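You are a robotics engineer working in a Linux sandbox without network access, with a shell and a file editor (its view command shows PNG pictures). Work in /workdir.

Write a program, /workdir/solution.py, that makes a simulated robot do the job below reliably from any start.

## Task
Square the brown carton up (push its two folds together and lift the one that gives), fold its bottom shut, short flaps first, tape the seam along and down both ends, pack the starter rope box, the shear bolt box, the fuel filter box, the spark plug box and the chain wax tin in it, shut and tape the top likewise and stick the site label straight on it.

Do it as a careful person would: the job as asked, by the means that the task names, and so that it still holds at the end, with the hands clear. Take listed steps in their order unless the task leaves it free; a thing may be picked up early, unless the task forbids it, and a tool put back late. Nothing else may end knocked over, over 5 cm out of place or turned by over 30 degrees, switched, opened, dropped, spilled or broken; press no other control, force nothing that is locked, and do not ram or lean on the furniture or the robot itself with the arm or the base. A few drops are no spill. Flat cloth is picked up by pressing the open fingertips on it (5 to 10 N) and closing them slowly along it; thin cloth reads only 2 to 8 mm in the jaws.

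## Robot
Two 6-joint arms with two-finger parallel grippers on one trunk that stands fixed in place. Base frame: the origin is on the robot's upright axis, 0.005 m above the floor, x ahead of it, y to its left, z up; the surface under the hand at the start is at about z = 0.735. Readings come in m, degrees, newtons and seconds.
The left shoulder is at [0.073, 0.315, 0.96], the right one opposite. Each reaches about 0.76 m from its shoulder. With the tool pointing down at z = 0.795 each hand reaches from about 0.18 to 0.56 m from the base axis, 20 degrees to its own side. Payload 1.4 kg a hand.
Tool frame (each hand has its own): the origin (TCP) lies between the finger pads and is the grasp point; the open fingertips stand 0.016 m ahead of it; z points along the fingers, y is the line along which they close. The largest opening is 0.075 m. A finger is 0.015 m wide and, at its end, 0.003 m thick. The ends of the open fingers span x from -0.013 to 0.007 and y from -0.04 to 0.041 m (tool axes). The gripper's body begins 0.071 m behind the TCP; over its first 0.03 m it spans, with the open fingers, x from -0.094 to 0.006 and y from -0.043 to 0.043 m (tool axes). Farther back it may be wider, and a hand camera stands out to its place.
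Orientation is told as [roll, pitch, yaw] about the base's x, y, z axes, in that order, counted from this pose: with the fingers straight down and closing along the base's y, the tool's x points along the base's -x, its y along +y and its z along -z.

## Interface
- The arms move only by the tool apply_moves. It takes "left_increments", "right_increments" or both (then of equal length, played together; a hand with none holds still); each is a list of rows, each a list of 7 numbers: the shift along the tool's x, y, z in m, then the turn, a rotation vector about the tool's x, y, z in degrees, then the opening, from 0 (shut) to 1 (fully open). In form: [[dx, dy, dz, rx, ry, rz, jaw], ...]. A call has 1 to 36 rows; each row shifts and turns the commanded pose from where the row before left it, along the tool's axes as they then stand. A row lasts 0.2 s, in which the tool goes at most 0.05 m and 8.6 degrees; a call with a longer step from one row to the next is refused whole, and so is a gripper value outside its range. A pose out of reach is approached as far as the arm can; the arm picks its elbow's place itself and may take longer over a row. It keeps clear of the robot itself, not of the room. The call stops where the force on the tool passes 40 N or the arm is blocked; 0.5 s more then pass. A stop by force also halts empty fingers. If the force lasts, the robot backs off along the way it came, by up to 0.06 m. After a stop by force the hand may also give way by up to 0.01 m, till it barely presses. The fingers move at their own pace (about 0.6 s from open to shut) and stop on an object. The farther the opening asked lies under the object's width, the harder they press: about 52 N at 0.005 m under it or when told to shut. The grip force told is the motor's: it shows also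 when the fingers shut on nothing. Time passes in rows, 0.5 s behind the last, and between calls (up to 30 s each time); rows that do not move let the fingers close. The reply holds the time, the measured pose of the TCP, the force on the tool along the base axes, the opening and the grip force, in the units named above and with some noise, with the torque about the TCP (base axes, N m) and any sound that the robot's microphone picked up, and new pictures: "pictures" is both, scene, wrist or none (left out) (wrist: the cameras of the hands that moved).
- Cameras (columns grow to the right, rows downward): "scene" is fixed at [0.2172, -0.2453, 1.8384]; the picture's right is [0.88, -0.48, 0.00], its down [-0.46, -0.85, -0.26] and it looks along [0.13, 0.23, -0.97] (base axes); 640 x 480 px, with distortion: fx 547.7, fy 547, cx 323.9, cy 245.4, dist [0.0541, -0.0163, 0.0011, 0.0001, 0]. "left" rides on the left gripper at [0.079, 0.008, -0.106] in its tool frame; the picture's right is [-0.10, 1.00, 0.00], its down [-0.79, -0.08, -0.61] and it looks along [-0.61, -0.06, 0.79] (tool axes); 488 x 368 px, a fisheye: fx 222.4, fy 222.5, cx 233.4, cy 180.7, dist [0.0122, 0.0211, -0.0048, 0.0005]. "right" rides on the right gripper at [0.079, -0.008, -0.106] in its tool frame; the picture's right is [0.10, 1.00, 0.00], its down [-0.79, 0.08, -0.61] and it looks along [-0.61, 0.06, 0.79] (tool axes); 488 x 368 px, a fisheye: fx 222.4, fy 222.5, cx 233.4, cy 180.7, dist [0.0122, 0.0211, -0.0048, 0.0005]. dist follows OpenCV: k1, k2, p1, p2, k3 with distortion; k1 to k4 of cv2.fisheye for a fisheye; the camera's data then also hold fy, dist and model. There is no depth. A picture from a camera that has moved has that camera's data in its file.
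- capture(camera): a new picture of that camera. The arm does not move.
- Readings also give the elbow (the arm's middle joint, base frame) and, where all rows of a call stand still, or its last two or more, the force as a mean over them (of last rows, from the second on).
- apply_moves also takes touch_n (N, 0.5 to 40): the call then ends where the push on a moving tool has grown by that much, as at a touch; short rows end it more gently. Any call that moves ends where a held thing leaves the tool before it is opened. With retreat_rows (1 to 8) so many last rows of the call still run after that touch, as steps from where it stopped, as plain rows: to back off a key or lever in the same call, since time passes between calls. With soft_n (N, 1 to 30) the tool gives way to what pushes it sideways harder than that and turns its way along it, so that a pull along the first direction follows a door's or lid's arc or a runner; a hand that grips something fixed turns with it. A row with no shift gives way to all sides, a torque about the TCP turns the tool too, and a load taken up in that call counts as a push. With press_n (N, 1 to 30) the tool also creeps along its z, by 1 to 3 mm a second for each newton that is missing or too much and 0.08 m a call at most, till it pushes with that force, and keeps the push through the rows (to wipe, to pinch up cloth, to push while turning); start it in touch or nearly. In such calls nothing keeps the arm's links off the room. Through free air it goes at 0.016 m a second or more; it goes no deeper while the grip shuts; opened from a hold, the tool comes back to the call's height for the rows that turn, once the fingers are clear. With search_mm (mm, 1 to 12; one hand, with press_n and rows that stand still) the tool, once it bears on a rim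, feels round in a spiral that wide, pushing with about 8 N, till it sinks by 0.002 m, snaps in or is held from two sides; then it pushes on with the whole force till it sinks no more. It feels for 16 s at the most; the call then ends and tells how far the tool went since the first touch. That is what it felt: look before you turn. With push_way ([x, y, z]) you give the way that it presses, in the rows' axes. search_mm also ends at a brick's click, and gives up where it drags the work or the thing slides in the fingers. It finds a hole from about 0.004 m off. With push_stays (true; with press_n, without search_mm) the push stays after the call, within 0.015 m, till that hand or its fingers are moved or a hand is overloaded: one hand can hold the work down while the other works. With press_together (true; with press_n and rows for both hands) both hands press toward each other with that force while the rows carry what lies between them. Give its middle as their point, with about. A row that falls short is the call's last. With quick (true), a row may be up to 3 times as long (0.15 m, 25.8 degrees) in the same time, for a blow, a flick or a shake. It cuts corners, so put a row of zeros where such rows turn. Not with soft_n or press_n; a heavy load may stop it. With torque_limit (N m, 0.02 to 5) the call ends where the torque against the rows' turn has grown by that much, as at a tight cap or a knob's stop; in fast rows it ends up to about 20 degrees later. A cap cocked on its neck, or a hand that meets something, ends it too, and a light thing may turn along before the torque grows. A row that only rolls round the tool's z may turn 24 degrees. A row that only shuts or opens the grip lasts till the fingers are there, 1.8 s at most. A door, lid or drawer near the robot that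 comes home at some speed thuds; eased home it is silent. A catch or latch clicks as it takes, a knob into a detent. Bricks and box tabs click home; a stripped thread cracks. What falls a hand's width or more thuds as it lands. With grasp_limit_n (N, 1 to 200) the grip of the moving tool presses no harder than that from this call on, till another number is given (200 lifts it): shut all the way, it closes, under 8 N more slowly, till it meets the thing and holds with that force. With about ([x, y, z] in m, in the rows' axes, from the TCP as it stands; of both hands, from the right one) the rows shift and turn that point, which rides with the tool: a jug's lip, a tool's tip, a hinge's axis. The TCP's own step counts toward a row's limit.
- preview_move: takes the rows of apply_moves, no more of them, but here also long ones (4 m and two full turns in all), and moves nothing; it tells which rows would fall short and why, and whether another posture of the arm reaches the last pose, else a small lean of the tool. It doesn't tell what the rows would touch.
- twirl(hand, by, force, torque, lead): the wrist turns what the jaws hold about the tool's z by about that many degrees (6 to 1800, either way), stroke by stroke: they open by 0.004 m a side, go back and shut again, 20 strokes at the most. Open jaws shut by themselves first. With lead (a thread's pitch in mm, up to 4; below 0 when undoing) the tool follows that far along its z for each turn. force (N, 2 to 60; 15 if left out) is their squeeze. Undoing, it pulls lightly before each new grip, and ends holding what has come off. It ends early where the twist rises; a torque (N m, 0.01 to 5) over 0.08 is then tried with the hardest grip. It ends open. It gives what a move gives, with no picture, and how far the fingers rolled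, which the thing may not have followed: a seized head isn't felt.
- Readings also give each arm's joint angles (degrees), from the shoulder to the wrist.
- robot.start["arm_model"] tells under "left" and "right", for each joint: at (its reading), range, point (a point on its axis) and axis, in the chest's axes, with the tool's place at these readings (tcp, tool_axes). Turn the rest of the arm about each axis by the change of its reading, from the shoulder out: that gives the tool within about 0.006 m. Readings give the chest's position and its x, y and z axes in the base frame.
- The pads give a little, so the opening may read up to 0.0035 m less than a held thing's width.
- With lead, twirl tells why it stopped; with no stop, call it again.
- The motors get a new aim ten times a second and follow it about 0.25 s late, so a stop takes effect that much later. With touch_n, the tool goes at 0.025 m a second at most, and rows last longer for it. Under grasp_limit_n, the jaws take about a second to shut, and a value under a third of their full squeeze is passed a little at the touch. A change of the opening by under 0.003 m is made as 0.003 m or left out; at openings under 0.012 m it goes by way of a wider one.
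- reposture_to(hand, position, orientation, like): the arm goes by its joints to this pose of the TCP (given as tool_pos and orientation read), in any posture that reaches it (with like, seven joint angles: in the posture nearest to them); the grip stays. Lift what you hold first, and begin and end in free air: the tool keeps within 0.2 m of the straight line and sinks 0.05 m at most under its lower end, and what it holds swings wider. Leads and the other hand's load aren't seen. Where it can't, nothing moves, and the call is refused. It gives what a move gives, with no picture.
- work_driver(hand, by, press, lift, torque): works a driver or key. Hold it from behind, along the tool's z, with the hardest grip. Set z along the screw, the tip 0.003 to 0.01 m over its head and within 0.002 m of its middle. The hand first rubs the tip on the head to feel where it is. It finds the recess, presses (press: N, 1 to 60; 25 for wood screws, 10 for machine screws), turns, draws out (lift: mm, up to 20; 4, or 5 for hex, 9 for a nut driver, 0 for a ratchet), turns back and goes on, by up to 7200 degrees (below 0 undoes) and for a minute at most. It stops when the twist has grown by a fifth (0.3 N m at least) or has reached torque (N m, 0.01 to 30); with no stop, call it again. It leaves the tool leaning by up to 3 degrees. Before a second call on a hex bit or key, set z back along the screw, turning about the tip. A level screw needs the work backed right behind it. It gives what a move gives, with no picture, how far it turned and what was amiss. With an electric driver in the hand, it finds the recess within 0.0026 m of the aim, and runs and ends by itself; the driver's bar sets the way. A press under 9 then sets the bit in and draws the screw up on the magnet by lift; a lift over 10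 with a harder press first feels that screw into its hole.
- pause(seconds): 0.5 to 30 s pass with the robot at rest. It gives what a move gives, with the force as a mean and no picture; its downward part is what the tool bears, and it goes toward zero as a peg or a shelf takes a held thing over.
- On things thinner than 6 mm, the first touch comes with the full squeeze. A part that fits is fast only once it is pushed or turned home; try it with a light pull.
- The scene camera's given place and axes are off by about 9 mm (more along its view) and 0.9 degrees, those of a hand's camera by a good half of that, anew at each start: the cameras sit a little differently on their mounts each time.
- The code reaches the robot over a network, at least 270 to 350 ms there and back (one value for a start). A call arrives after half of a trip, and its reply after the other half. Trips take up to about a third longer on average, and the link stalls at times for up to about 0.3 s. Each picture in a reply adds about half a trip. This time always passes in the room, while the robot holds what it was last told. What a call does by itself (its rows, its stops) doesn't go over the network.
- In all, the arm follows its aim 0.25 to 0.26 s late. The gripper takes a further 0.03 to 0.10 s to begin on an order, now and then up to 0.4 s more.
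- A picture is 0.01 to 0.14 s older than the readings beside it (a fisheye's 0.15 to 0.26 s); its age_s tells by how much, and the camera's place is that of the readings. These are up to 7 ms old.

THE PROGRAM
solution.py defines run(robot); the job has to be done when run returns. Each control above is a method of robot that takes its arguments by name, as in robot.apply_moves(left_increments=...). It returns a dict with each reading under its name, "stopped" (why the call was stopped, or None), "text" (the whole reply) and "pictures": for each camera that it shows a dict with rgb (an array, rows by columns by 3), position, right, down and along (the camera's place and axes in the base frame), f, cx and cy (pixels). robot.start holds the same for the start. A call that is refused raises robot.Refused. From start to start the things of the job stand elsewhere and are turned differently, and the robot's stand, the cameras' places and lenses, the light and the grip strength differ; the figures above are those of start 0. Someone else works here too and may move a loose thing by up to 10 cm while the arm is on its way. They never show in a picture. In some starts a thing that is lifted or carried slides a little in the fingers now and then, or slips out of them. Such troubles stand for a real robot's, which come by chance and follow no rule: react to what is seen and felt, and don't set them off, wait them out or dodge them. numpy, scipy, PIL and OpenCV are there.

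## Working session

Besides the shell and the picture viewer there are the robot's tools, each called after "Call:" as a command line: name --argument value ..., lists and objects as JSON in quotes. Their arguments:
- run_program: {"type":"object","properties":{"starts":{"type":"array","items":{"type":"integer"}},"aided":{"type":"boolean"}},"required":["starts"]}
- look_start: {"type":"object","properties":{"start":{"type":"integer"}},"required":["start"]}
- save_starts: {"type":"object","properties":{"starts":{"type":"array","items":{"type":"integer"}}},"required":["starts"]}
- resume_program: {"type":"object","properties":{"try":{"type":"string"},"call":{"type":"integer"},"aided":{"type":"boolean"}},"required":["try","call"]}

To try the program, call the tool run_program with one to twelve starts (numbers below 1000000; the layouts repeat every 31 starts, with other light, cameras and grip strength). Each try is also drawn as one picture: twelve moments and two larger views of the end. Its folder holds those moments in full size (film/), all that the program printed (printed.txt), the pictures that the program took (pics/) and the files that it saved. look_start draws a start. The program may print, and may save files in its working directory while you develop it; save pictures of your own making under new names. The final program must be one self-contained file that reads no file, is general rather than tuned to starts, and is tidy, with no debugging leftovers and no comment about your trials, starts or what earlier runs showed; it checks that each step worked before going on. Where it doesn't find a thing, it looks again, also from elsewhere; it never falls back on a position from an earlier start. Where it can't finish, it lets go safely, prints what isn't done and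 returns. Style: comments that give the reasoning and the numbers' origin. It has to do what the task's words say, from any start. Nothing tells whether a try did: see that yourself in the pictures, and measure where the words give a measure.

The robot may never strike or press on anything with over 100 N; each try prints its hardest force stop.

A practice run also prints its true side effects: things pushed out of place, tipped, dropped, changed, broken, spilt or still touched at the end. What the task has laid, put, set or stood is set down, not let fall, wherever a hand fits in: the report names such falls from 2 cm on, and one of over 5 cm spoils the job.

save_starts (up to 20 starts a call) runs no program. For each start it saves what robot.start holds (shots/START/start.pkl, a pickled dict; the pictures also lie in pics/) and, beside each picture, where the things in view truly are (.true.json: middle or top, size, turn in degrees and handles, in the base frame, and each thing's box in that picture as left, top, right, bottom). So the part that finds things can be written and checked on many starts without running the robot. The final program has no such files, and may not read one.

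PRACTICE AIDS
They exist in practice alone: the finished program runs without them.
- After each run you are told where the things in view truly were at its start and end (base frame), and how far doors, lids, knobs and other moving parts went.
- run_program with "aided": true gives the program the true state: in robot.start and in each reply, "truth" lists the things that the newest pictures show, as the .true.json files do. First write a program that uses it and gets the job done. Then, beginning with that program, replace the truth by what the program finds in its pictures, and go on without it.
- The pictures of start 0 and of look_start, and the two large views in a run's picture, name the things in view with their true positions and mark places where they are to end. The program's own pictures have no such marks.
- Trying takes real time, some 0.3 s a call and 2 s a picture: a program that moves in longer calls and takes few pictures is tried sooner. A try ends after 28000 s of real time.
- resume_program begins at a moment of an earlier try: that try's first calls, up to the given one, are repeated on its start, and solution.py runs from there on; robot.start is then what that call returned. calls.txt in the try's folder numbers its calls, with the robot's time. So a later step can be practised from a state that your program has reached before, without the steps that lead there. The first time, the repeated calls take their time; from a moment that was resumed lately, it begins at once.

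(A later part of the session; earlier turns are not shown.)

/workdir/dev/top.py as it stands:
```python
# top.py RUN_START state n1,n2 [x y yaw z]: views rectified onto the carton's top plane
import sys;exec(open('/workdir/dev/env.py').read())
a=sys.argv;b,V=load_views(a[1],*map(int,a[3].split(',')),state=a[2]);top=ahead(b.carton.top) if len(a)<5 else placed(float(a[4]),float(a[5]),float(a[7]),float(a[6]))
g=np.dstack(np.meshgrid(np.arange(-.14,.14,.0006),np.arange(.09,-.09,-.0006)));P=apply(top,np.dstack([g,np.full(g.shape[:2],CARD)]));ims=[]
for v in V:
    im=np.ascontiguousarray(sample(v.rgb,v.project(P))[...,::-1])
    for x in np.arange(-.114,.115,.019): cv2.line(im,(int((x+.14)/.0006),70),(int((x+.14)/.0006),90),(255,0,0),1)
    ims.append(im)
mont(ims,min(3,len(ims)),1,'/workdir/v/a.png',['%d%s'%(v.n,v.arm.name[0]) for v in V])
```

```bash
cd /workdir; cat src/k_*.py src/l_*.py src/m_*.py src/n_*.py src/z_*.py
```

```text
# ---------------------------------------------------------------- folding the flaps

WAY_BACK = 6  # so many of a path's last aims let the flap rise again
HALF_FOLDED = 48  # where a flap comes to rest that has been pushed level


def hinge_of(top, flap, arm):
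    """The frame in the hinge of a flap that is on an arm's side; odd ones are short."""
    return top @ (shift(0, arm.side * LONG / 2, -CARD) if flap % 2 else shift(y=arm.side * SHORT / 2))


def astride(hinge, arm, place, push, pitch, lean, gap):
    """Open jaws that push inward and down with the outer pad; the fingers' shells would slip."""
    return touching(hinge, place * [1, arm.side, 1], turn(X, -arm.side * lean) @ hand(0 * Z, 0, pitch),
                    [0.006, arm.side * gap / 2, TIP], [0, -arm.side * push[0], -push[1]], gap)


def fold_stages(flap):
    """The flap's angle, the push (a crease takes about 1.8 N m a metre), and how far the fingertip
    is out and up from where it pushes."""
    push = 4.5 if flap % 2 else 7
    return [(0, 0, 0.012, 0.06), (0, 0, 0.012, 0), (0, 0, 0, 0), (4, push / 2, 0, 0),
            *((angle, push, 0, 0) for angle in range(15, 91, 15)), (91, 1.3 * push, 0, 0),
            (75, push / 3, 0, 0), (60, 0, 0, 0), (45, 0, 0, 0), (35, 0, 0.004, 0), (25, 0, 0.012, 0),
            (15, 0, 0.012, 0.06)]


def folding_paths(top, flap, arm):
    for pitch, lean in itertools.product((15, 28, 3), (30, 40)):
        yield abs(pitch - 15) / 1e4 + (lean - 30) / 3000, [
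            astride(hinge_of(top, flap, arm), arm, apply(turn(X, angle), [0, CARD + out, 0.056]) + up * Z,
                    (push * cos(angle), push * sin(max(angle, 20))), pitch, lean, 0.036)
            for angle, push, out, up in fold_stages(flap)]


def backing_paths(top, flap, arm, folded):
    """The other hand takes the push: low on its own flap, or on the wall once that flap is folded."""
    height, rise, gap, leans = (-0.014, 1, OPENING, (48, 57)) if folded else (0.02, 1.5, 0.05, (20, 28))
    for pitch, lean in itertools.product((15, 28, 3), leans):
        yield abs(pitch - 15) / 1e4 + (lean - leans[0]) / 3000, [
            astride(hinge_of(top, flap, arm), arm, np.array([0, CARD + out, height + rise * up]),
                    (push * cos(angle), 0), pitch, lean, gap) for angle, push, out, up in fold_stages(flap)]


def overfolding_paths(top, arm):
    """Bent right down into the carton, the short flaps spring back to level. The fingers are shut
    and have their straight side toward the hinge."""
    for yaw in (90, 82, 74):
        def at(angle, force, out=0.0):
            pitch = np.interp(angle, [61, 90, 140, 155], [46, 36, 23, 16])
            flap = hinge_of(top, 1, arm) @ turn(X, arm.side * angle)
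            tip = apply(flap, [0, arm.side * (CARD + out + 0.0075 * abs(cos(pitch + angle))), 0.054])
            return Aim(hand(tip, yaw_of(top) - arm.side * yaw, pitch), 0, -arm.side * force * flap[:3, 1])
        yield (90 - yaw) / 3000, [
            at(35, 0, 0.06), at(42, 0), at(55, 2), *(at(angle, 4.5) for angle in (70, 85, 100, 120, 140, 155)),
            at(140, 1), at(120, 0), at(100, 0), at(75, 0), at(50, 0, 0.03), at(35, 0, 0.06)]


def flap_needs(bench, height, short):
    """The left flap goes first."""
    top = placed(0, 0, height, 90 * short)
    return [Need(arm, list(paths)) for arm in bench.arms for paths in
            [folding_paths(top, short, arm), backing_paths(top, short, arm, arm is bench.left),
             overfolding_paths(top, arm)][:2 + short]]


def push_flaps(bench, paths_for, flaps, angle):
    """Follow paths after which some flaps should rest at an angle. Held down for some seconds, a
    crease springs back less."""
    carton = bench.carton
    paths = bench.reach_for_carton(paths_for, "fold the flaps")
    bench.move({arm: path[:-WAY_BACK] for arm, path in paths.items()}, speed=0.055, rest=25)
    LOG('  folded', STATE(bench), TRUE())
    bench.move({arm: path[-WAY_BACK:] for arm, path in paths.items()}, speed=0.06)
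    folded = carton.at(carton.pose)
    folded.flaps[flaps] = angle
    if not bench.carton_became(folded):
        raise Failed("a flap did not go down")


def fold_flaps(bench):
    """Push the flaps on both sides level, one after the other: pushed at once, only the weaker of
    them would give. Returns their numbers."""
    carton = bench.carton
    flaps = [(round(yaw_of(inv(carton.pose) @ ahead(carton.pose)) / 90) + 1 + arm.side) % 4 for arm in bench.arms]
    for worker, flap in zip(bench.arms, flaps):
        def paths_for(arm):
            top = ahead(carton.top)
            return (folding_paths(top, flap, arm) if arm is worker else
                    backing_paths(top, flap, arm, carton.flaps[flap ^ 2] > HALF_FOLDED / 2))
        if carton.flaps[flap] < HALF_FOLDED - 12:
            push_flaps(bench, paths_for, flap, HALF_FOLDED)
    return flaps


# ---------------------------------------------------------------- taping

TAB = 0.046  # the leaflet shows the tape about this far down each end
Stroke = namedtuple("Stroke", "start far_wall onto_top first_part along round_edge near_wall cut away")
# The gun's slant from the upright has to keep its side plate off the far edge, which a skew helps,
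# and its blade and roll off the near one. With cost: the slants at both walls, and the skew.
GUN_TILTS = [((far - 12) / 1500 + (48 - near) / 2000, (far, near, skew))
             for far, skew in ((12, 8), (15, 11), (18, 14)) for near in (48, 43)]


def stroke_for(top, seat, far, near, skew):
    """The roller's way up the far wall, along the seam and down the near wall, where the gun is
    tilted until the blade bites. Pushing round a corner, it would slip back; so it goes free there."""
    def at(x, z, slant, yaw=0.0, push=(0, 0)):
        attitude = turn(Z, yaw) @ turn(X, 90) @ turn(Z, slant - 90) @ inv(seat)
        return touching(top, [x, 0, z], attitude, apply(seat, ROLLER), [push[0], 0, push[1]], None)

    wall, level = LONG / 2 + CARD + ROLLER_RADIUS, CARD + ROLLER_RADIUS - 0.002
    over = 22 + (far - 12) * 1.5
    return Stroke(
        [at(wall + 0.012, 0.045, over + 5, -skew), at(wall + 0.016, 0, far + 6, -skew),
         at(wall + 0.014, -TAB, far + 3, -skew), at(wall - 0.002, -TAB, far, -skew),
         *[at(wall - 0.002, -TAB, far, -skew, (-6.5, 0))] * 2],
        [at(wall - 0.002, -0.025, far + 1, -skew, (-6.5, 0)), at(wall - 0.002, -0.005, far + 5, -skew, (-6, 0)),
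         at(wall, 0.006, far + 8, -skew / 2), at(wall, level + 0.012, over + 6)],
        [at(0.099, level + 0.012, over + 2), at(0.098, level, over + 2),
         *[at(0.098, level, over + 2, 0, (0, -5))] * 2],
        [at(0.055, level, over - 2, 0, (0, -10))],
        [at(-0.095, level, near, 0, (0, -10))],
        [at(-0.104, level, near, 0, (0, -8)), at(-0.104, level, near),
         at(-wall - 0.01, level + 0.004, near), at(-wall - 0.01, -0.018, near),
         *[at(-wall, -0.018, near, 0, (2, 0))] * 2],
        [at(-wall, -0.012, near, 0, (4.5, 0)), at(-wall, -TAB, near, 0, (5, 0))],
        [at(-wall, -TAB, 34, 0, (5, 0)), at(-wall - 0.005, -TAB - 0.003, 22, 0, (4, 0))],
        [at(-wall - 0.005, -TAB, 22), at(-wall - 0.03, -TAB, 22), at(-wall - 0.025, 0.04, 32)])


def shutting_paths(top):
    """The open fingers land on both long flaps and close as they press them down."""
    for yaw, pitch in itertools.product((-40, -30, -50), (40, 32, 48)):
        def at(angle, force, height=0.0):
            y, z = apply(turn(X, angle), [0, CARD, 0.06])[1:]
            gap = min((SHORT + 2 * y - 0.003) / cos(yaw), OPENING)
            return touching(top, [-0.052, 0, z + height - 0.003], hand(0 * Z, yaw, pitch), [0.006, 0, TIP], -force * Z, gap)
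        yield (abs(yaw + 40) + abs(pitch - 40)) / 5000, [
            at(48, 0, 0.05), at(48, 0), *(at(angle, (angle - 48) / 4) for angle in range(55, 91, 7)), at(90, 17)]


def steadying_paths(top):
    """A fingertip bears on the taped part of the left flap."""
    for yaw, pitch in itertools.product((-75, -60, -90, -45), (38, 48, 28)):
        def at(height, force=0):
            return touching(top, [0.04, 0.045, CARD + height - 0.003], hand(0 * Z, yaw, pitch), [0.006, 0, TIP], -force * Z)
        yield (abs(yaw + 75) + abs(pitch - 38)) / 5000, [off(at(0.05), 0.05 * top[:3, 1]), at(0.02), at(0), at(0, 12)]


def stroke_paths(top, seat):
    return [(cost, sum(stroke_for(top, seat, *tilt), [])) for cost, tilt in GUN_TILTS]


def taping_needs(bench, height):
    top, load = shift(z=height), bench.gun.as_load(Gun.grasp(), np.eye(4))
    return [Need(bench.right, stroke_paths(top, load.seat), load),
            Need(bench.left, list(shutting_paths(top))), Need(bench.left, list(steadying_paths(top)))]


def tape_seam(bench):
    """The left hand holds the flaps shut and the carton still while the right one runs the gun."""
    left, right = bench.arms
    carton = bench.carton
    make_way(bench, [], ahead(carton.pose), taping_needs(bench, carton.top[2, 3]), bench.goods)
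    blocks = bench.obstacles(carton, bench.gun)
    take_for(bench, bench.gun, lambda load: best_room(right, stroke_paths(ahead(carton.top), load.seat), blocks, load))

    def gun_tilt():
        return choose(GUN_TILTS, lambda tilt: room(right, sum(stroke_for(ahead(carton.top), right.load.seat, *tilt), []), blocks),
                      "run the tape gun")

    shut = bench.reach_for(carton, lambda: {
        left: choose_path(left, shutting_paths(ahead(carton.top)), blocks, "hold the flaps shut"),
        right: stroke_for(ahead(carton.top), right.load.seat, *gun_tilt()).start})[left]
    gauge(bench, right)
    top, tilt = ahead(carton.top), gun_tilt()
    steady = choose_path(left, steadying_paths(top), blocks, "hold the carton")

    def roll(*parts, feel=0 * Z):
        """Do parts of the stroke. Where they end against the carton, that tells its place."""
        nonlocal top
        stroke = stroke_for(top, right.load.seat, *tilt)
        reply = bench.move({right: [aim for part in parts for aim in getattr(stroke, part)]}, speed=0.045)
        LOG('  ', parts[0], reply["heard"].count("rip"), "snap" in reply["heard"], STATE(bench, [right]))
        top = top @ shift(*feel * (right.miss @ top[:3, :3]))
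        return reply["heard"]

    bench.move({left: shut}, speed=0.05, grasp_limit_n=200)
    LOG('   shut', tilt, STATE(bench, [left]), TRUE())
    top = shift(*left.miss[:2]) @ top
    roll("start", feel=X)
    roll("far_wall")
    roll("onto_top", feel=Z)
    roll("first_part")
    bench.move({left: [off(shut[-1], 0 * Z), off(shut[-1], 0.03 * Z), off(shut[-1], 0.05 * Z + 0.1 * top[:3, 1]), steady[0]]})
    roll("along")
    bench.move({left: steady}, speed=0.06)
    roll("round_edge", feel=X)
    roll("near_wall")
    roll("cut", "away")
    bench.move({left: steady[::-1]})
    carton.flaps[:4], carton.taped = 90, True
    bench.find(carton, bench.look())


def lay_gun_down(bench, anywhere):
    """Back to where it lay, give or take a little; for the time being, another place will do."""
    gun = bench.gun
    places = [(np.hypot(x, y) / 5, gun.home @ shift(x, y)) for x, y in itertools.product((0, -0.015, 0.015), repeat=2)]
    if anywhere:
        places += [(cost + AMPLE, pose) for cost, pose in
                   parking_places(bench, gun, [hull(bench.carton, bench.carton.pose, 0.03)])]
    put(bench, gun, places)
    astray = change_of(gun.home, gun.pose)
    if not anywhere and (norm(astray[:3]) > 0.033 or norm(astray[3:]) > 18):
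        raise Failed("the tape gun is not back in its place")


# ---------------------------------------------------------------- packing

# The short flaps sweep both ends of the carton, so everything goes lengthwise into its middle: the
# bolts on the rope at the far wall, the tin on the filter, the plug at the near wall. For each: its
# place across the carton, the height of its foot, and the lean that keeps the wedge of the fingers
# off what is beside them. A leaning box is set on one edge and settles as the jaws open.
SLOTS = {"starter rope box": (0.044, 0, 22), "shear bolt box": (0.049, 0.024, 21),
         "fuel filter box": (-0.051, 0, -22), "spark plug box": (-0.007, 0, 5),
         "chain wax tin": (-0.015, 0.038, -5)}
FLOOR = 1.5 * CARD  # one layer of flaps in the middle, two at the ends


def packing_paths(spot, load):
    """Down through the middle of the carton, and over to the thing's place only near the end.
    High up, the wrist cannot point straight down."""
    good = load.thing
    across, foot, lean = SLOTS[good.name]
    foot += FLOOR + good.width / 2 * abs(sin(lean))
    for half, along, away in itertools.product((0, 180), (0, -0.003, 0.003, -0.006, 0.006), (0, 0.7)):
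        yield abs(along) / 2, [
            Aim(spot @ shift(along, across * share, foot + height) @ turn(X, lean * share + away * pitch)
                @ turn(Z, half) @ inv(load.seat) @ turn(Y, -pitch), good.width + 0.007)
            for height, share, pitch in ((0.21 - foot, 0, 20), (0.11 - foot, 0, 7), (0.045, 1, 0),
                                         (0.008, 1, 0), (0, 1, 0))]


def packing_needs(goods):
    loads = [good.as_load(good.grasp(), np.eye(4)) for good in goods]
    return [Need(load.thing.arm, [option for option in packing_paths(np.eye(4), load) if not option[0]], load)
            for load in loads]


def pack(bench, good):
    arm, carton = good.arm, bench.carton

    def best_for(load, brush=0.012):
        """The upright flaps give way, so the hand may brush them."""
        return rate(packing_paths(turned_to(carton.pose, CROSSWISE), load),
                    lambda path: min(room(arm, path, bench.fixtures(), load),
                                     room(arm, path, carton.blocks(), load) + brush))

    if good.pose is None or not carton.holds(good.pose):
        if not arm.load.thing:
            bring(bench, CROSSWISE, packing_needs([good]),
                  packing_needs(bench.goods[bench.goods.index(good) + 1:]) + flap_needs(bench, carton.top[2, 3], True))
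        # Jaws that lean against a box's sides would tilt it.
        take_for(bench, good, lambda load: best_for(load, 0.005).score if abs(load.seat[1, 1]) > 0.999 else -1)
        bench.reach_for(carton, lambda: {arm: held(needed(best_for(arm.load).option, f"pack the {good.name}"))})
        gauge(bench, arm)
        set_down(bench, arm, needed(best_for(arm.load).option, f"pack the {good.name}"))
        DBG('packed')
        LOG(INSIDE(bench))
        if not carton.holds(good.pose):
            raise Failed(f"the {good.name} is not in the carton")
    good.pose = None


# ---------------------------------------------------------------- the label

# The label is pinched by its faces, at the end that stands out of the feeder. The fingers dip by a
# little more than their wedge, so that they can bring that end down on the carton; the rest of the
# label then hangs at HANG degrees. The hand may be turned in the label's plane and lie on either side.
PINCH, DIP, HANG = -0.043, 30, 43
LABEL_GRIPS = [(abs(yaw) / 6000, turn(Y, DIP) @ hand(0 * Z, yaw - roll, 0, roll))
               for yaw in (15, 0, -15, -30, -45, -60) for roll in (90, -90)]
LABEL_PLACES = [(np.hypot(x, y) / 8, shift(x, y, CARD)) for x in (0, 0.02, 0.04, -0.02, -0.04) for y in (0, 0.025)]


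def peeling_path(label, grip):
    return [Aim(label.pose @ shift(PINCH + x, 0, z - 0.003) @ grip, gap) for x, z, gap in (
        (-0.04, 0.03, 0.03), (-0.03, 0, 0.03), (0, 0, 0.03), (-0.03, 0, 0), (-0.04, 0.03, 0), (-0.04, 0.11, 0))]


def laying_path(place, grip):
    """The label's far end lands first and the rest is swung down about it; the fingers draw out."""
    def at(angle, gap=0.0, x=0.0, y=0.0, z=0.0):
        return Aim(place @ shift(LABEL_HALF[0] + x, y, z) @ turn(Y, angle) @ shift(PINCH - LABEL_HALF[0])
                   @ turn(Y, -angle) @ grip, gap)
    return [at(HANG, z=0.05), *(at(angle) for angle in (HANG, 30, 17, 5)),
            *[at(5, 0.012, z=0.004)] * 3, at(5, 0.012, -0.032, 0, 0.006), at(5, 0.012, -0.032, 0.1, 0.03)]


def dabbing_paths(place, spots):
    """Two fingertips press on each of some spots."""
    for yaw, pitch in itertools.product((80, 65, 95, 50), (30, 40, 50)):
        def at(x, y, z, force=0):
            return touching(place, [x, y, z - 0.003], hand(0 * Z, yaw, pitch), [0.006, 0, TIP], -force * Z, 0.019)
        yield abs(yaw - 80) / 5000 + (pitch - 30) / 5000, [
            at(*spots[0], 0.05),
            *(at(*spot, *how) for spot in spots for how in ((0.012, 0), (0, 0), (0, 6), (0, 6), (0, 0), (0.012, 0))),
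            at(*spots[-1], 0.05)]


def label_grips(bench, blocks):
    return [(cost + AMPLE - min(spare, AMPLE), grip) for cost, grip in LABEL_GRIPS
            for spare in [room(bench.left, peeling_path(bench.label, grip), blocks, Load())] if spare > 0]


def label_needs(bench, height):
    grips = label_grips(bench, bench.obstacles(bench.label, bench.carton, *bench.loose))
    return [Need(bench.left, [(cost + extra, laying_path(shift(z=height) @ place, grip))
                              for cost, grip in grips for extra, place in LABEL_PLACES[1::4]]),
            Need(bench.right, list(dabbing_paths(shift(z=height), [(0.08, 0.05)])))]


def stick_label(bench):
    left, right = bench.arms
    carton, label = bench.carton, bench.label

    def best_place(grip):
        return rate(LABEL_PLACES, lambda place: room(left, laying_path(ahead(carton.top) @ place, grip),
                                                     bench.obstacles(carton), Load()))

    if not left.load.blocks:
        grip = choose(label_grips(bench, bench.obstacles(label)), lambda grip: best_place(grip).room, "take the label")
        path = bench.reach_for(label, lambda: {left: peeling_path(label, grip)})[left]
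        bench.move({left: path[:3]}, speed=0.05)
        bench.move({left: [path[2]._replace(gap=0)]}, grasp_limit_n=20)
        bench.move({left: path[3:]}, speed=0.04)
        hanging = [block(0, 0.1, -0.04, 0.04, -0.01, 0.01, inv(grip) @ turn(Y, HANG))]
        left.load = Load(seat=inv(grip), blocks=hanging, balls=balls_on(hanging))
        DBG('peeled')
    grip = inv(left.load.seat)
    place = needed(best_place(grip).option, "lay the label")
    bench.find(carton, bench.views_of(carton.top[:3, 3], [right], 0.33, 15))
    lay = bench.reach_for(carton, lambda: {left: laying_path(ahead(carton.top) @ place, grip)})[left]
    place = ahead(carton.top) @ place
    bench.move({left: lay[:5]}, speed=0.05)
    left.load = Load()
    # The right hand holds the label's middle down while the left one comes off its glue.
    spots = [(0.038, 0), (0, 0), *itertools.product((-0.038, 0, 0.038), (0, -0.024, 0.024))]
    dabs = choose_path(right, dabbing_paths(place, spots), bench.obstacles(carton), "press the label on")
    bench.travel({right: dabs[0]})
    bench.move({right: dabs[:11]}, speed=0.05)
    bench.move({left: lay[5:]}, speed=0.04)
    bench.move({right: dabs[11:]}, speed=0.05)
    views = bench.views_of(place[:3, 3], bench.arms, 0.33)
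    bench.find(carton, views)
    found = fit(views, lambda v: {"white": apply(place @ placed(v[0], v[1], 0, v[2]), LABEL_SHEET)}, [0, 0, 0],
                [0.02, 0.02, 10], FROM_AFAR)
    LOG('  label', found, wrap(yaw_of(place) + found.values[2] - yaw_of(carton.pose), 90), G.truth.get('site label'))


# ---------------------------------------------------------------- the job

def stand_up(bench):
    if not bench.carton.stands:
        if bench.carton.corner < SQUARE_ENOUGH:
            square_up(bench)
        tip_over(bench, CROSSWISE, later=flap_needs(bench, FLAP + HEIGHT, True))


def fold_short_flaps(bench):
    bring(bench, CROSSWISE, flap_needs(bench, bench.carton.top[2, 3], True))
    push_flaps(bench, lambda arm: overfolding_paths(ahead(bench.carton.top), arm), fold_flaps(bench), 92)


def fold_long_flaps(bench, last):
    """With them goes the hold by which the carton is moved, so its spot has to suit what follows."""
    height, shut = bench.carton.top[2, 3], bench.carton.at(np.eye(4))
    shut.flaps[:4] = 90
    needs = taping_needs(bench, height) + flap_needs(bench, height, False)
    if last:
        bring(bench, LENGTHWISE, needs + label_needs(bench, height),
              keep_free=[block(*box, bench.gun.home) for box in GUN_BOXES])
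    else:
        bring(bench, LENGTHWISE, needs + tipping_needs(bench, shut))
    fold_flaps(bench)


def turn_over(bench):
    carton = bench.carton
    if carton.taped and carton.stands:
        tip_over(bench, LENGTHWISE, tipping_needs(bench, carton.tipped(np.eye(4))))
    if not carton.stands:
        tip_over(bench, LENGTHWISE)


def stand_clear(bench):
    bench.travel({arm: Aim(arm.links(SURVEY[0])[-1], 0.03) for arm in bench.arms})


STEPS = [("look round", Bench.survey),
         ("square the carton up", square_up),
         ("stand it on end", stand_up),
         ("fold the bottom's short flaps", fold_short_flaps),
         ("fold the bottom's long flaps", fold_long_flaps, False),
         ("tape the bottom", tape_seam),
         ("lay the tape gun down", lay_gun_down, True),
         ("turn the carton over", turn_over),
         *((f"pack the {name}", lambda bench, k: pack(bench, bench.goods[k]), k) for k, name in enumerate(GOODS)),
         ("fold the top's short flaps", fold_short_flaps),
         ("fold the top's long flaps", fold_long_flaps, True),
         ("tape the top", tape_seam),
         ("put the tape gun back", lay_gun_down, False),
         ("stick the label on", stick_label),
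         ("take the hands away", stand_clear)]


def run(robot):
    bench = Bench(robot)
    for k, (_, step, *arguments) in enumerate(STEPS):
        try:
            persist(step, bench, *arguments)
        except Failed as trouble:
            print(f"Giving up, since {trouble}. Not done:", "; ".join(name for name, *_ in STEPS[k:]))
            return
```

```bash
cd /workdir; python3 dev/top.py 105_29 state05 126,129,132,135; cat dev/x_a.py; cat dev/mk.py; cat dev/ls.sh dev/lg.sh
```

```text
def persist(step,b,*a): return step(b,*a)
def extra(bench):
    left, right = bench.arms;carton = bench.carton
    blocks = bench.obstacles(carton, bench.gun)
    take_for(bench, bench.gun, lambda load: best_room(right, stroke_paths(ahead(carton.top), load.seat), blocks, load))
    tilt=(12,48,8)
    shut = bench.reach_for(carton, lambda: {left: choose_path(left, shutting_paths(ahead(carton.top)), blocks, "hold the flaps shut"),right: stroke_for(ahead(carton.top), right.load.seat, *tilt).start})[left]
    gauge(bench, right)
    top = ahead(carton.top)
    bench.move({left: shut}, speed=0.05, grasp_limit_n=200);LOG('   shut', STATE(bench, [left]), TRUE(), top[:3,3], yaw_of(top))
    seat=right.load.seat
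    def at(x, z, slant, yaw=0.0, push=(0, 0)):
        attitude = turn(Z, yaw) @ turn(X, 90) @ turn(Z, slant - 90) @ inv(seat)
        return touching(top, [x, 0, z], attitude, apply(seat, ROLLER), [push[0], 0, push[1]], None)
    def go(*aims):
        r=bench.move({right:list(aims)},speed=.045);LOG('#%d'%G.n,(apply(inv(top)@right.pose@seat,ROLLER)*1e3).round().astype(int),r['heard'],STATE(bench,[right]));return r
    S=stroke_for(top,seat,*tilt);wall=.126;level=.014
    go(*S.start);go(*S.far_wall[:1]);go(*S.far_wall[1:2]);go(*S.far_wall[2:])
    up=at(.11,level+.045,28);go(up);DBG('a')
    for x in (.07,.09,.03):
        go(at(x,level+.012,24),at(x,level,24),*[at(x,level,24,0,(0,-4))]*3);go(at(x,level,24),at(x,level+.012,24),up);DBG('top')
# mk.py [from=RUN_startS:STEP] [stop=K] [dbg=N] [x=extra.py]  -> solution.py (dev build)
import sys,glob,pickle
A=dict(a.split('=') for a in sys.argv[1:]);C={k:int(v) for k,v in A.items() if k in('stop','dbg','split')}
if 'cams' in A: C['cams']=A['cams']
if 'from' in A:
    r,k=A['from'].split(':');r,s=r.split('_');d=glob.glob('/workdir/runs/%03d_start%s'%(int(r),s))[0];C['src']=d+'/state%02d.pkl'%int(k);C['first']=int(A.get('first',k))
    print('resume',d.split('/')[-1],pickle.load(open(C['src'],'rb'))[1]['n'])
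s=''.join(open(f).read() for f in sorted(glob.glob('/workdir/src/*.py')))+'\nCFG=%r\n'%C+open('/workdir/dev/freeze.py').read()+open('/workdir/dev/hook.py').read()+(open(A['x']).read() if 'x' in A else '')
compile(s,'solution.py','exec');open('/workdir/solution.py','w').write(s)
# short logs of all starts of a run (default newest): only troubles and carton fits after a change
r=${1:-$(ls /workdir/runs | tail -1 | cut -c1-3)}
for d in /workdir/runs/${r}_start${2:-*}; do echo "#### $(basename $d)"; sh /workdir/dev/lg.sh $d | grep -vE ' m(0\.[5-9].|1\.00) [0-9]+ d\[-?[0-4] -?[0-4] -?[0-2]\]' | grep -vE '^ (take|down|slide \[-?0\. -?0\. -?0\.\]|>)|here$' | sed -E 's/^(== [0-9]+) [^#]*(#[0-9]+).*/\1 \2/; s/ \[0\.[0-9]+, -?0\.[0-9]+\] -?[0-9]+$//; s/ (box|carton)//' | uniq | cut -c1-230; done
cat ${1:-$(/workdir/dev/last.sh)}/log.txt | sed -E 's/ p\[[^]]*\]//g; s/ g0.000//g; s/ [a-z][bt]f=0//g; s/\[ +/[/g; s/  +/ /g; s/ (bbf|fbf|lbf|rbf)=90//g; s/brown=//'
```

View /workdir/v/a.png

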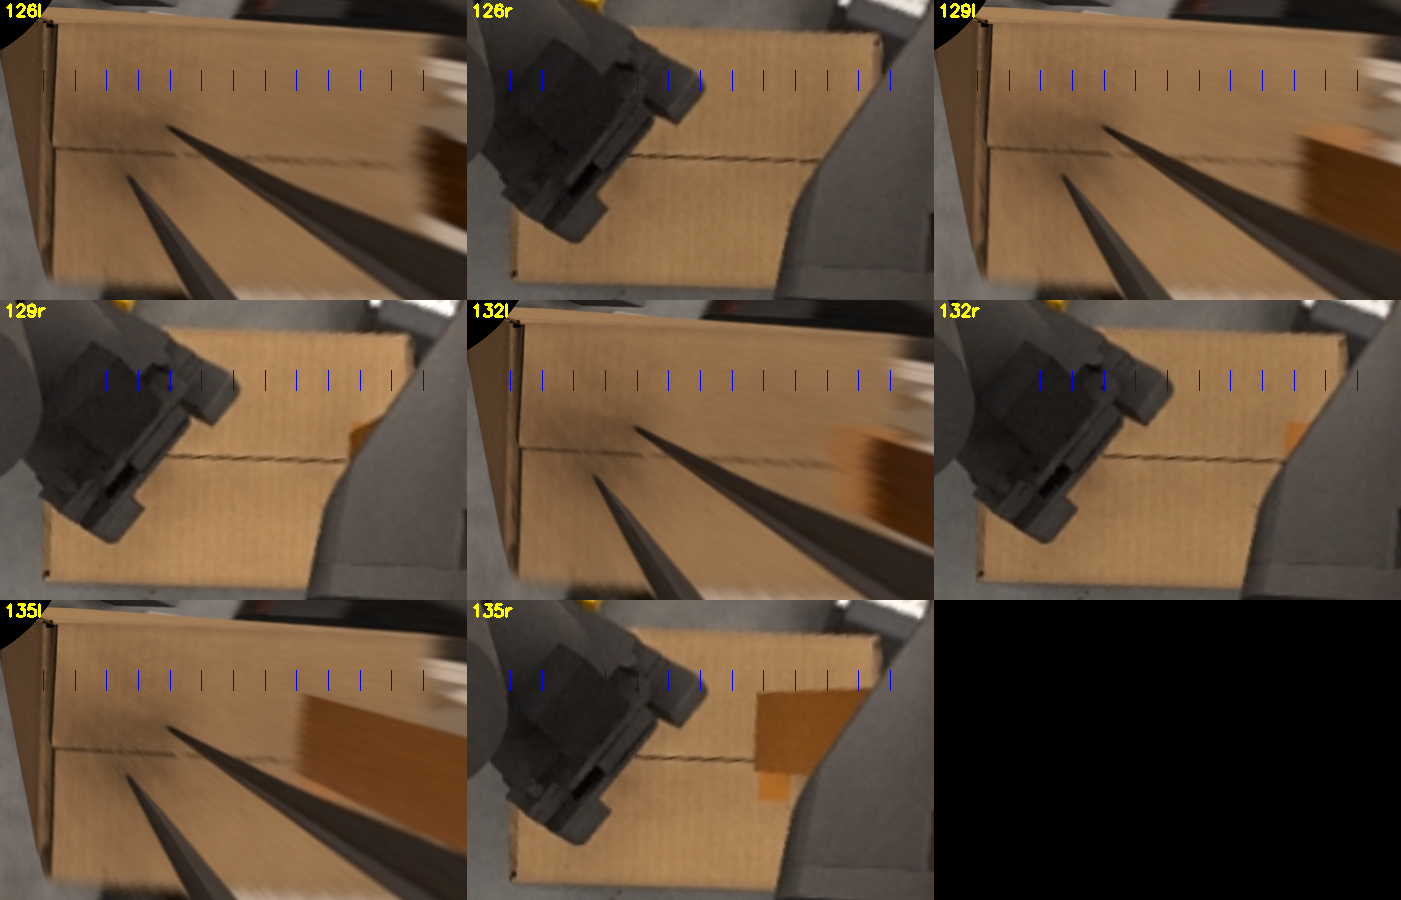

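```bash
cd /workdir; cat dev/hook.py; cat runs/105_start29/log.txt | tail -20; nproc
```

```text
# ======== dev hook
np.set_printoptions(precision=3,suppress=True,linewidth=220)
class G: n=0;t=0;b=None;f=None;truth={};seen={};views=[]
def LOG(*a):
    if G.f is None: G.f=open('log.txt','w')
    print(*['%.4g'%x if isinstance(x,float) else x for x in a],file=G.f,flush=True)
def TRUE():
    S=G.seen
    return ' '.join('%s=%d'%(''.join(w[0] for w in n.split()),t['now']) for n,t in sorted(S.items()) if 'now' in t and abs(t['now'])>2 and n not in('back wall','right wall'))+''.join(' %s=%s %d'%(n[:5],S[n]['centre'][:2],S[n]['yaw']) for n in ('brown carton',) if n in S)
def STATE(b,arms=None):
    return ' '.join('|%s e%s %.0fd F%s g%d'%(a.name[0],((apply(a.pose,a.aim.at)-apply(a.aim.pose,a.aim.at))*1e3).round().astype(int),norm(change_of(a.pose,a.aim.pose)[3:]),a.felt.round().astype(int),a.gap*1e3) for a in arms or b.arms)
def DBG(tag,level=1):
    b=G.b
    if level<=CFG.get('dbg',1):
        r=_call(b,'apply_moves',**{a.name+'_increments':[[0]*6+[float(a.aim.gap/OPENING)]] for a in b.arms},pictures=CFG.get('cams','both'))
        for a in b.arms:
            if a.name in r['pictures']: View(r['pictures'][a.name],a,b.arms)
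    LOG('  >',tag,'#%d t=%.0f'%(G.n,G.t),STATE(b),TRUE())
_call0=Rig.call
def _call(s,control,**k):
    G.n+=1
    r=_call0(s,control,**k);G.t=r['t']
    G.seen={t['name'].replace('brown carton ',''):t for t in r.get('truth',[])};G.truth.update(G.seen)
    odd={a:v for a,v in r.items() if not a.startswith(('left_','right_','chest','left joints','right joints','stopped ')) and a not in('t','text','truth','pictures','stops so far') and v}
    if 'scene' in (r.get('pictures') or {}): os.makedirs('views',exist_ok=True);pickle.dump(dict(r['pictures']['scene']),open('views/%03d_scene.pkl'%G.n,'wb'))
    if odd and list(odd)!=['heard'] or 'thud' in str(odd): LOG('  !! #%d'%G.n,odd,STATE(s))
    return r
Rig.call=_call
_move=Rig.move
def _mv(s,paths,speed=.12,rest=0,**k):
    n=CFG.get('split',0);L=max(map(len,paths.values()))
    if not n or speed>.2 or L<=n: return _move(s,paths,speed,rest,**k)
    h=''
    for i in range(0,L,n):
        r=_move(s,{a:p[i:i+n] or p[-1:] for a,p in paths.items()},speed,rest*(i+n>=L),**k);h+=r['heard'];DBG('%d/%d'%(min(i+n,L),L))
    return dict(r,heard=h)
Rig.move=_mv
_vinit=View.__init__
def _vi(s,*a):
    _vinit(s,*a);s.n=G.n;os.makedirs('views',exist_ok=True)
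    pickle.dump(dict(s.__dict__,arm=s.arm.name,loads={a.name:tuple(x)[1:] for a,x in s.loads.items()},states={a.name:x for a,x in s.states.items()}),open('views/%03d_%s.pkl'%(G.n,s.arm.name),'wb'))
View.__init__=_vi
_acc=Thing.accept
def _ac(s,f):
    old=s.pose;r=_acc(s,f)
    if G.n>18 or not r: LOG('  fit #%d'%G.n,s.name,'' if r else 'NO',f.values[:2],np.round(f.values[2:]).astype(int),'m%.2f %d'%(f.match,f.shown),'' if old is None else 'd%s'%np.round(np.r_[(f.values[:2]-old[:2,3])*1e3,wrap(f.values[2]-yaw_of(old))]).astype(int),TRUE() if s.name=='carton' else '')
    return r
Thing.accept=_ac
_finit=Failed.__init__
def _fi(s,*a):
    _finit(s,*a);LOG('  FAILED #%d'%G.n,*a);G.lost=getattr(G,'lost',0)+('nowhere' in a[0])
    if G.lost>1: raise KeyError('lost')
Failed.__init__=_fi
def run(robot):
    import traceback
    first=0;src=CFG.get('src')
    if src:
        class R0: start=pickle.load(open('/workdir/shots/0/start.pkl','rb'))
        b=Bench(R0);b.robot=robot;m=thaw(b,src);G.n=m['n'];first=CFG['first'];G.truth=m.get('truth',{})
    else: b=Bench(robot)
    G.b=b
    try:
        for k,(name,step,*ar) in enumerate(STEPS):
            if k<first: continue
            freeze(b,'state%02d.pkl'%k,n=G.n,truth=G.truth)
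            if k>=CFG.get('stop',99): break
            LOG('== %d %s #%d t=%.0f cpu=%.0f'%(k,name,G.n,G.t,time.process_time()));persist(step,b,*ar)
        else: freeze(b,'state%02d.pkl'%(k+1),n=G.n,truth=G.truth)
        if 'extra' in globals(): extra(b);freeze(b,'state99.pkl',n=G.n,truth=G.truth)
        LOG('== END #%d t=%.0f'%(G.n,G.t))
    except Exception as e:
        LOG(traceback.format_exc() if not isinstance(e,Failed) and getattr(G,"lost",0)<2 else ' <- '.join('%s:%d'%(x.name,x.lineno) for x in traceback.extract_tb(e.__traceback__)[::-1]));freeze(b,'fail.pkl',n=G.n,truth=G.truth);print('FAIL',e)
        CFG['dbg']=9;DBG('fail')
def peek(b,arm,P,ways):
    for yaw,pitch,d in ways:
        aim=Aim(hand(P,yaw,pitch)@turn(Y,-20)@shift(z=-d)@turn(Y,20)@shift(*FINGERTIP-arm.mount[:3,3]),0)
        if room(arm,[aim],b.obstacles()+b.other_arm(arm))>.005: b.travel({arm:aim});b.look([arm]);LOG('peek',G.n,yaw,pitch,d);return
    LOG('no peek')
def INSIDE(b):
    c=G.truth['brown carton'];F=placed(*c['centre'][:2],0,c['yaw'])@shift(y=-.077);F=F@turn(Z,180*(F[0,1]<0));z=.96-b.left.shoulder[2,3]
    return ' '.join('%s%s y%d t%s;'%(g.name.split()[1],(apply(inv(F),np.array(t['centre'])-z*Z)*1e3).round().astype(int),wrap(t['yaw']-c['yaw'],180),t.get('tilt','')) for g in b.goods for t in [G.seen.get(g.name)] if t and norm(np.array(t['centre'][:2])-F[:2,3])<.13)
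  take tape gun |r e[-2  3 -1] 0d F[1 0 2] g21
  fit #118 carton  [ 0.41  -0.046] [-167   88   54  102   52  103] m0.84 976 d[0 0 0] bbf=52 fbf=52 lbf=100 lw=87 rbf=99 brown=[0.403, 0.032] -167
  gauge #119 tape gun [-3.28   2.34   1.134] 0.544 240.2 [1.419 1.756 0.821]
   shut |l e[-1  0  2] 0d F[-2  1 19] g34 bbf=90 fbf=91 lbf=100 rbf=102 brown=[0.399, 0.028] -169 [ 0.41  -0.046  0.176] 12.98
#121 [127   3 -46] rip |r e[2 4 0] 0d F[ 7  1 -3] g21
#122 [126   3 -29] rip |r e[ 1  3 -4] 0d F[ 5  1 -6] g21
#123 [125   2 -10] rip |r e[ 0  2 -5] 1d F[10  1 -2] g21
#124 [125   1  22]  |r e[-1  1 -4] 1d F[ 6  1 -2] g21
#125 [111   0  54]  |r e[ 1  1 -5] 1d F[-1  1 -6] g21
  > a #126 t=438 |l e[1 0 3] 0d F[-1  2 20] g34 |r e[ 1  1 -5] 1d F[ 0  1 -5] g21 bbf=90 fbf=91 lbf=100 rbf=103 brown=[0.399, 0.028] -169
#127 [70  2 13] rip |r e[-1  2 -1] 1d F[4 0 5] g21
#128 [109   2  59]  |r e[-1  1  0] 0d F[-8  0 -9] g21
  > top #129 t=446 |l e[1 0 3] 1d F[-2  1 20] g34 |r e[-2  2  1] 0d F[-5 -1 -8] g21 bbf=90 fbf=91 lbf=101 rbf=103 brown=[0.399, 0.028] -169
#130 [90  3 13] rip |r e[ 0  3 -1] 1d F[4 0 4] g21
#131 [110   2  59]  |r e[-1  2  0] 0d F[-6  0 -8] g21
  > top #132 t=453 |l e[0 0 3] 1d F[-1  1 20] g34 |r e[-1  3  0] 0d F[-4  1 -7] g21 bbf=90 fbf=91 lbf=101 rbf=103 brown=[0.399, 0.028] -169
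#133 [32 -1 12] snap, rip |r e[ 3  0 -2] 1d F[0 0 1] g21
#134 [110   1  59]  |r e[0 1 0] 0d F[-6  0 -9] g21
  > top #135 t=462 |l e[0 0 3] 1d F[ 0  0 20] g34 |r e[0 1 0] 0d F[-4  0 -7] g21 bbf=90 fbf=91 lbf=101 rbf=104 brown=[0.399, 0.028] -169
== END #135 t=462
2
```

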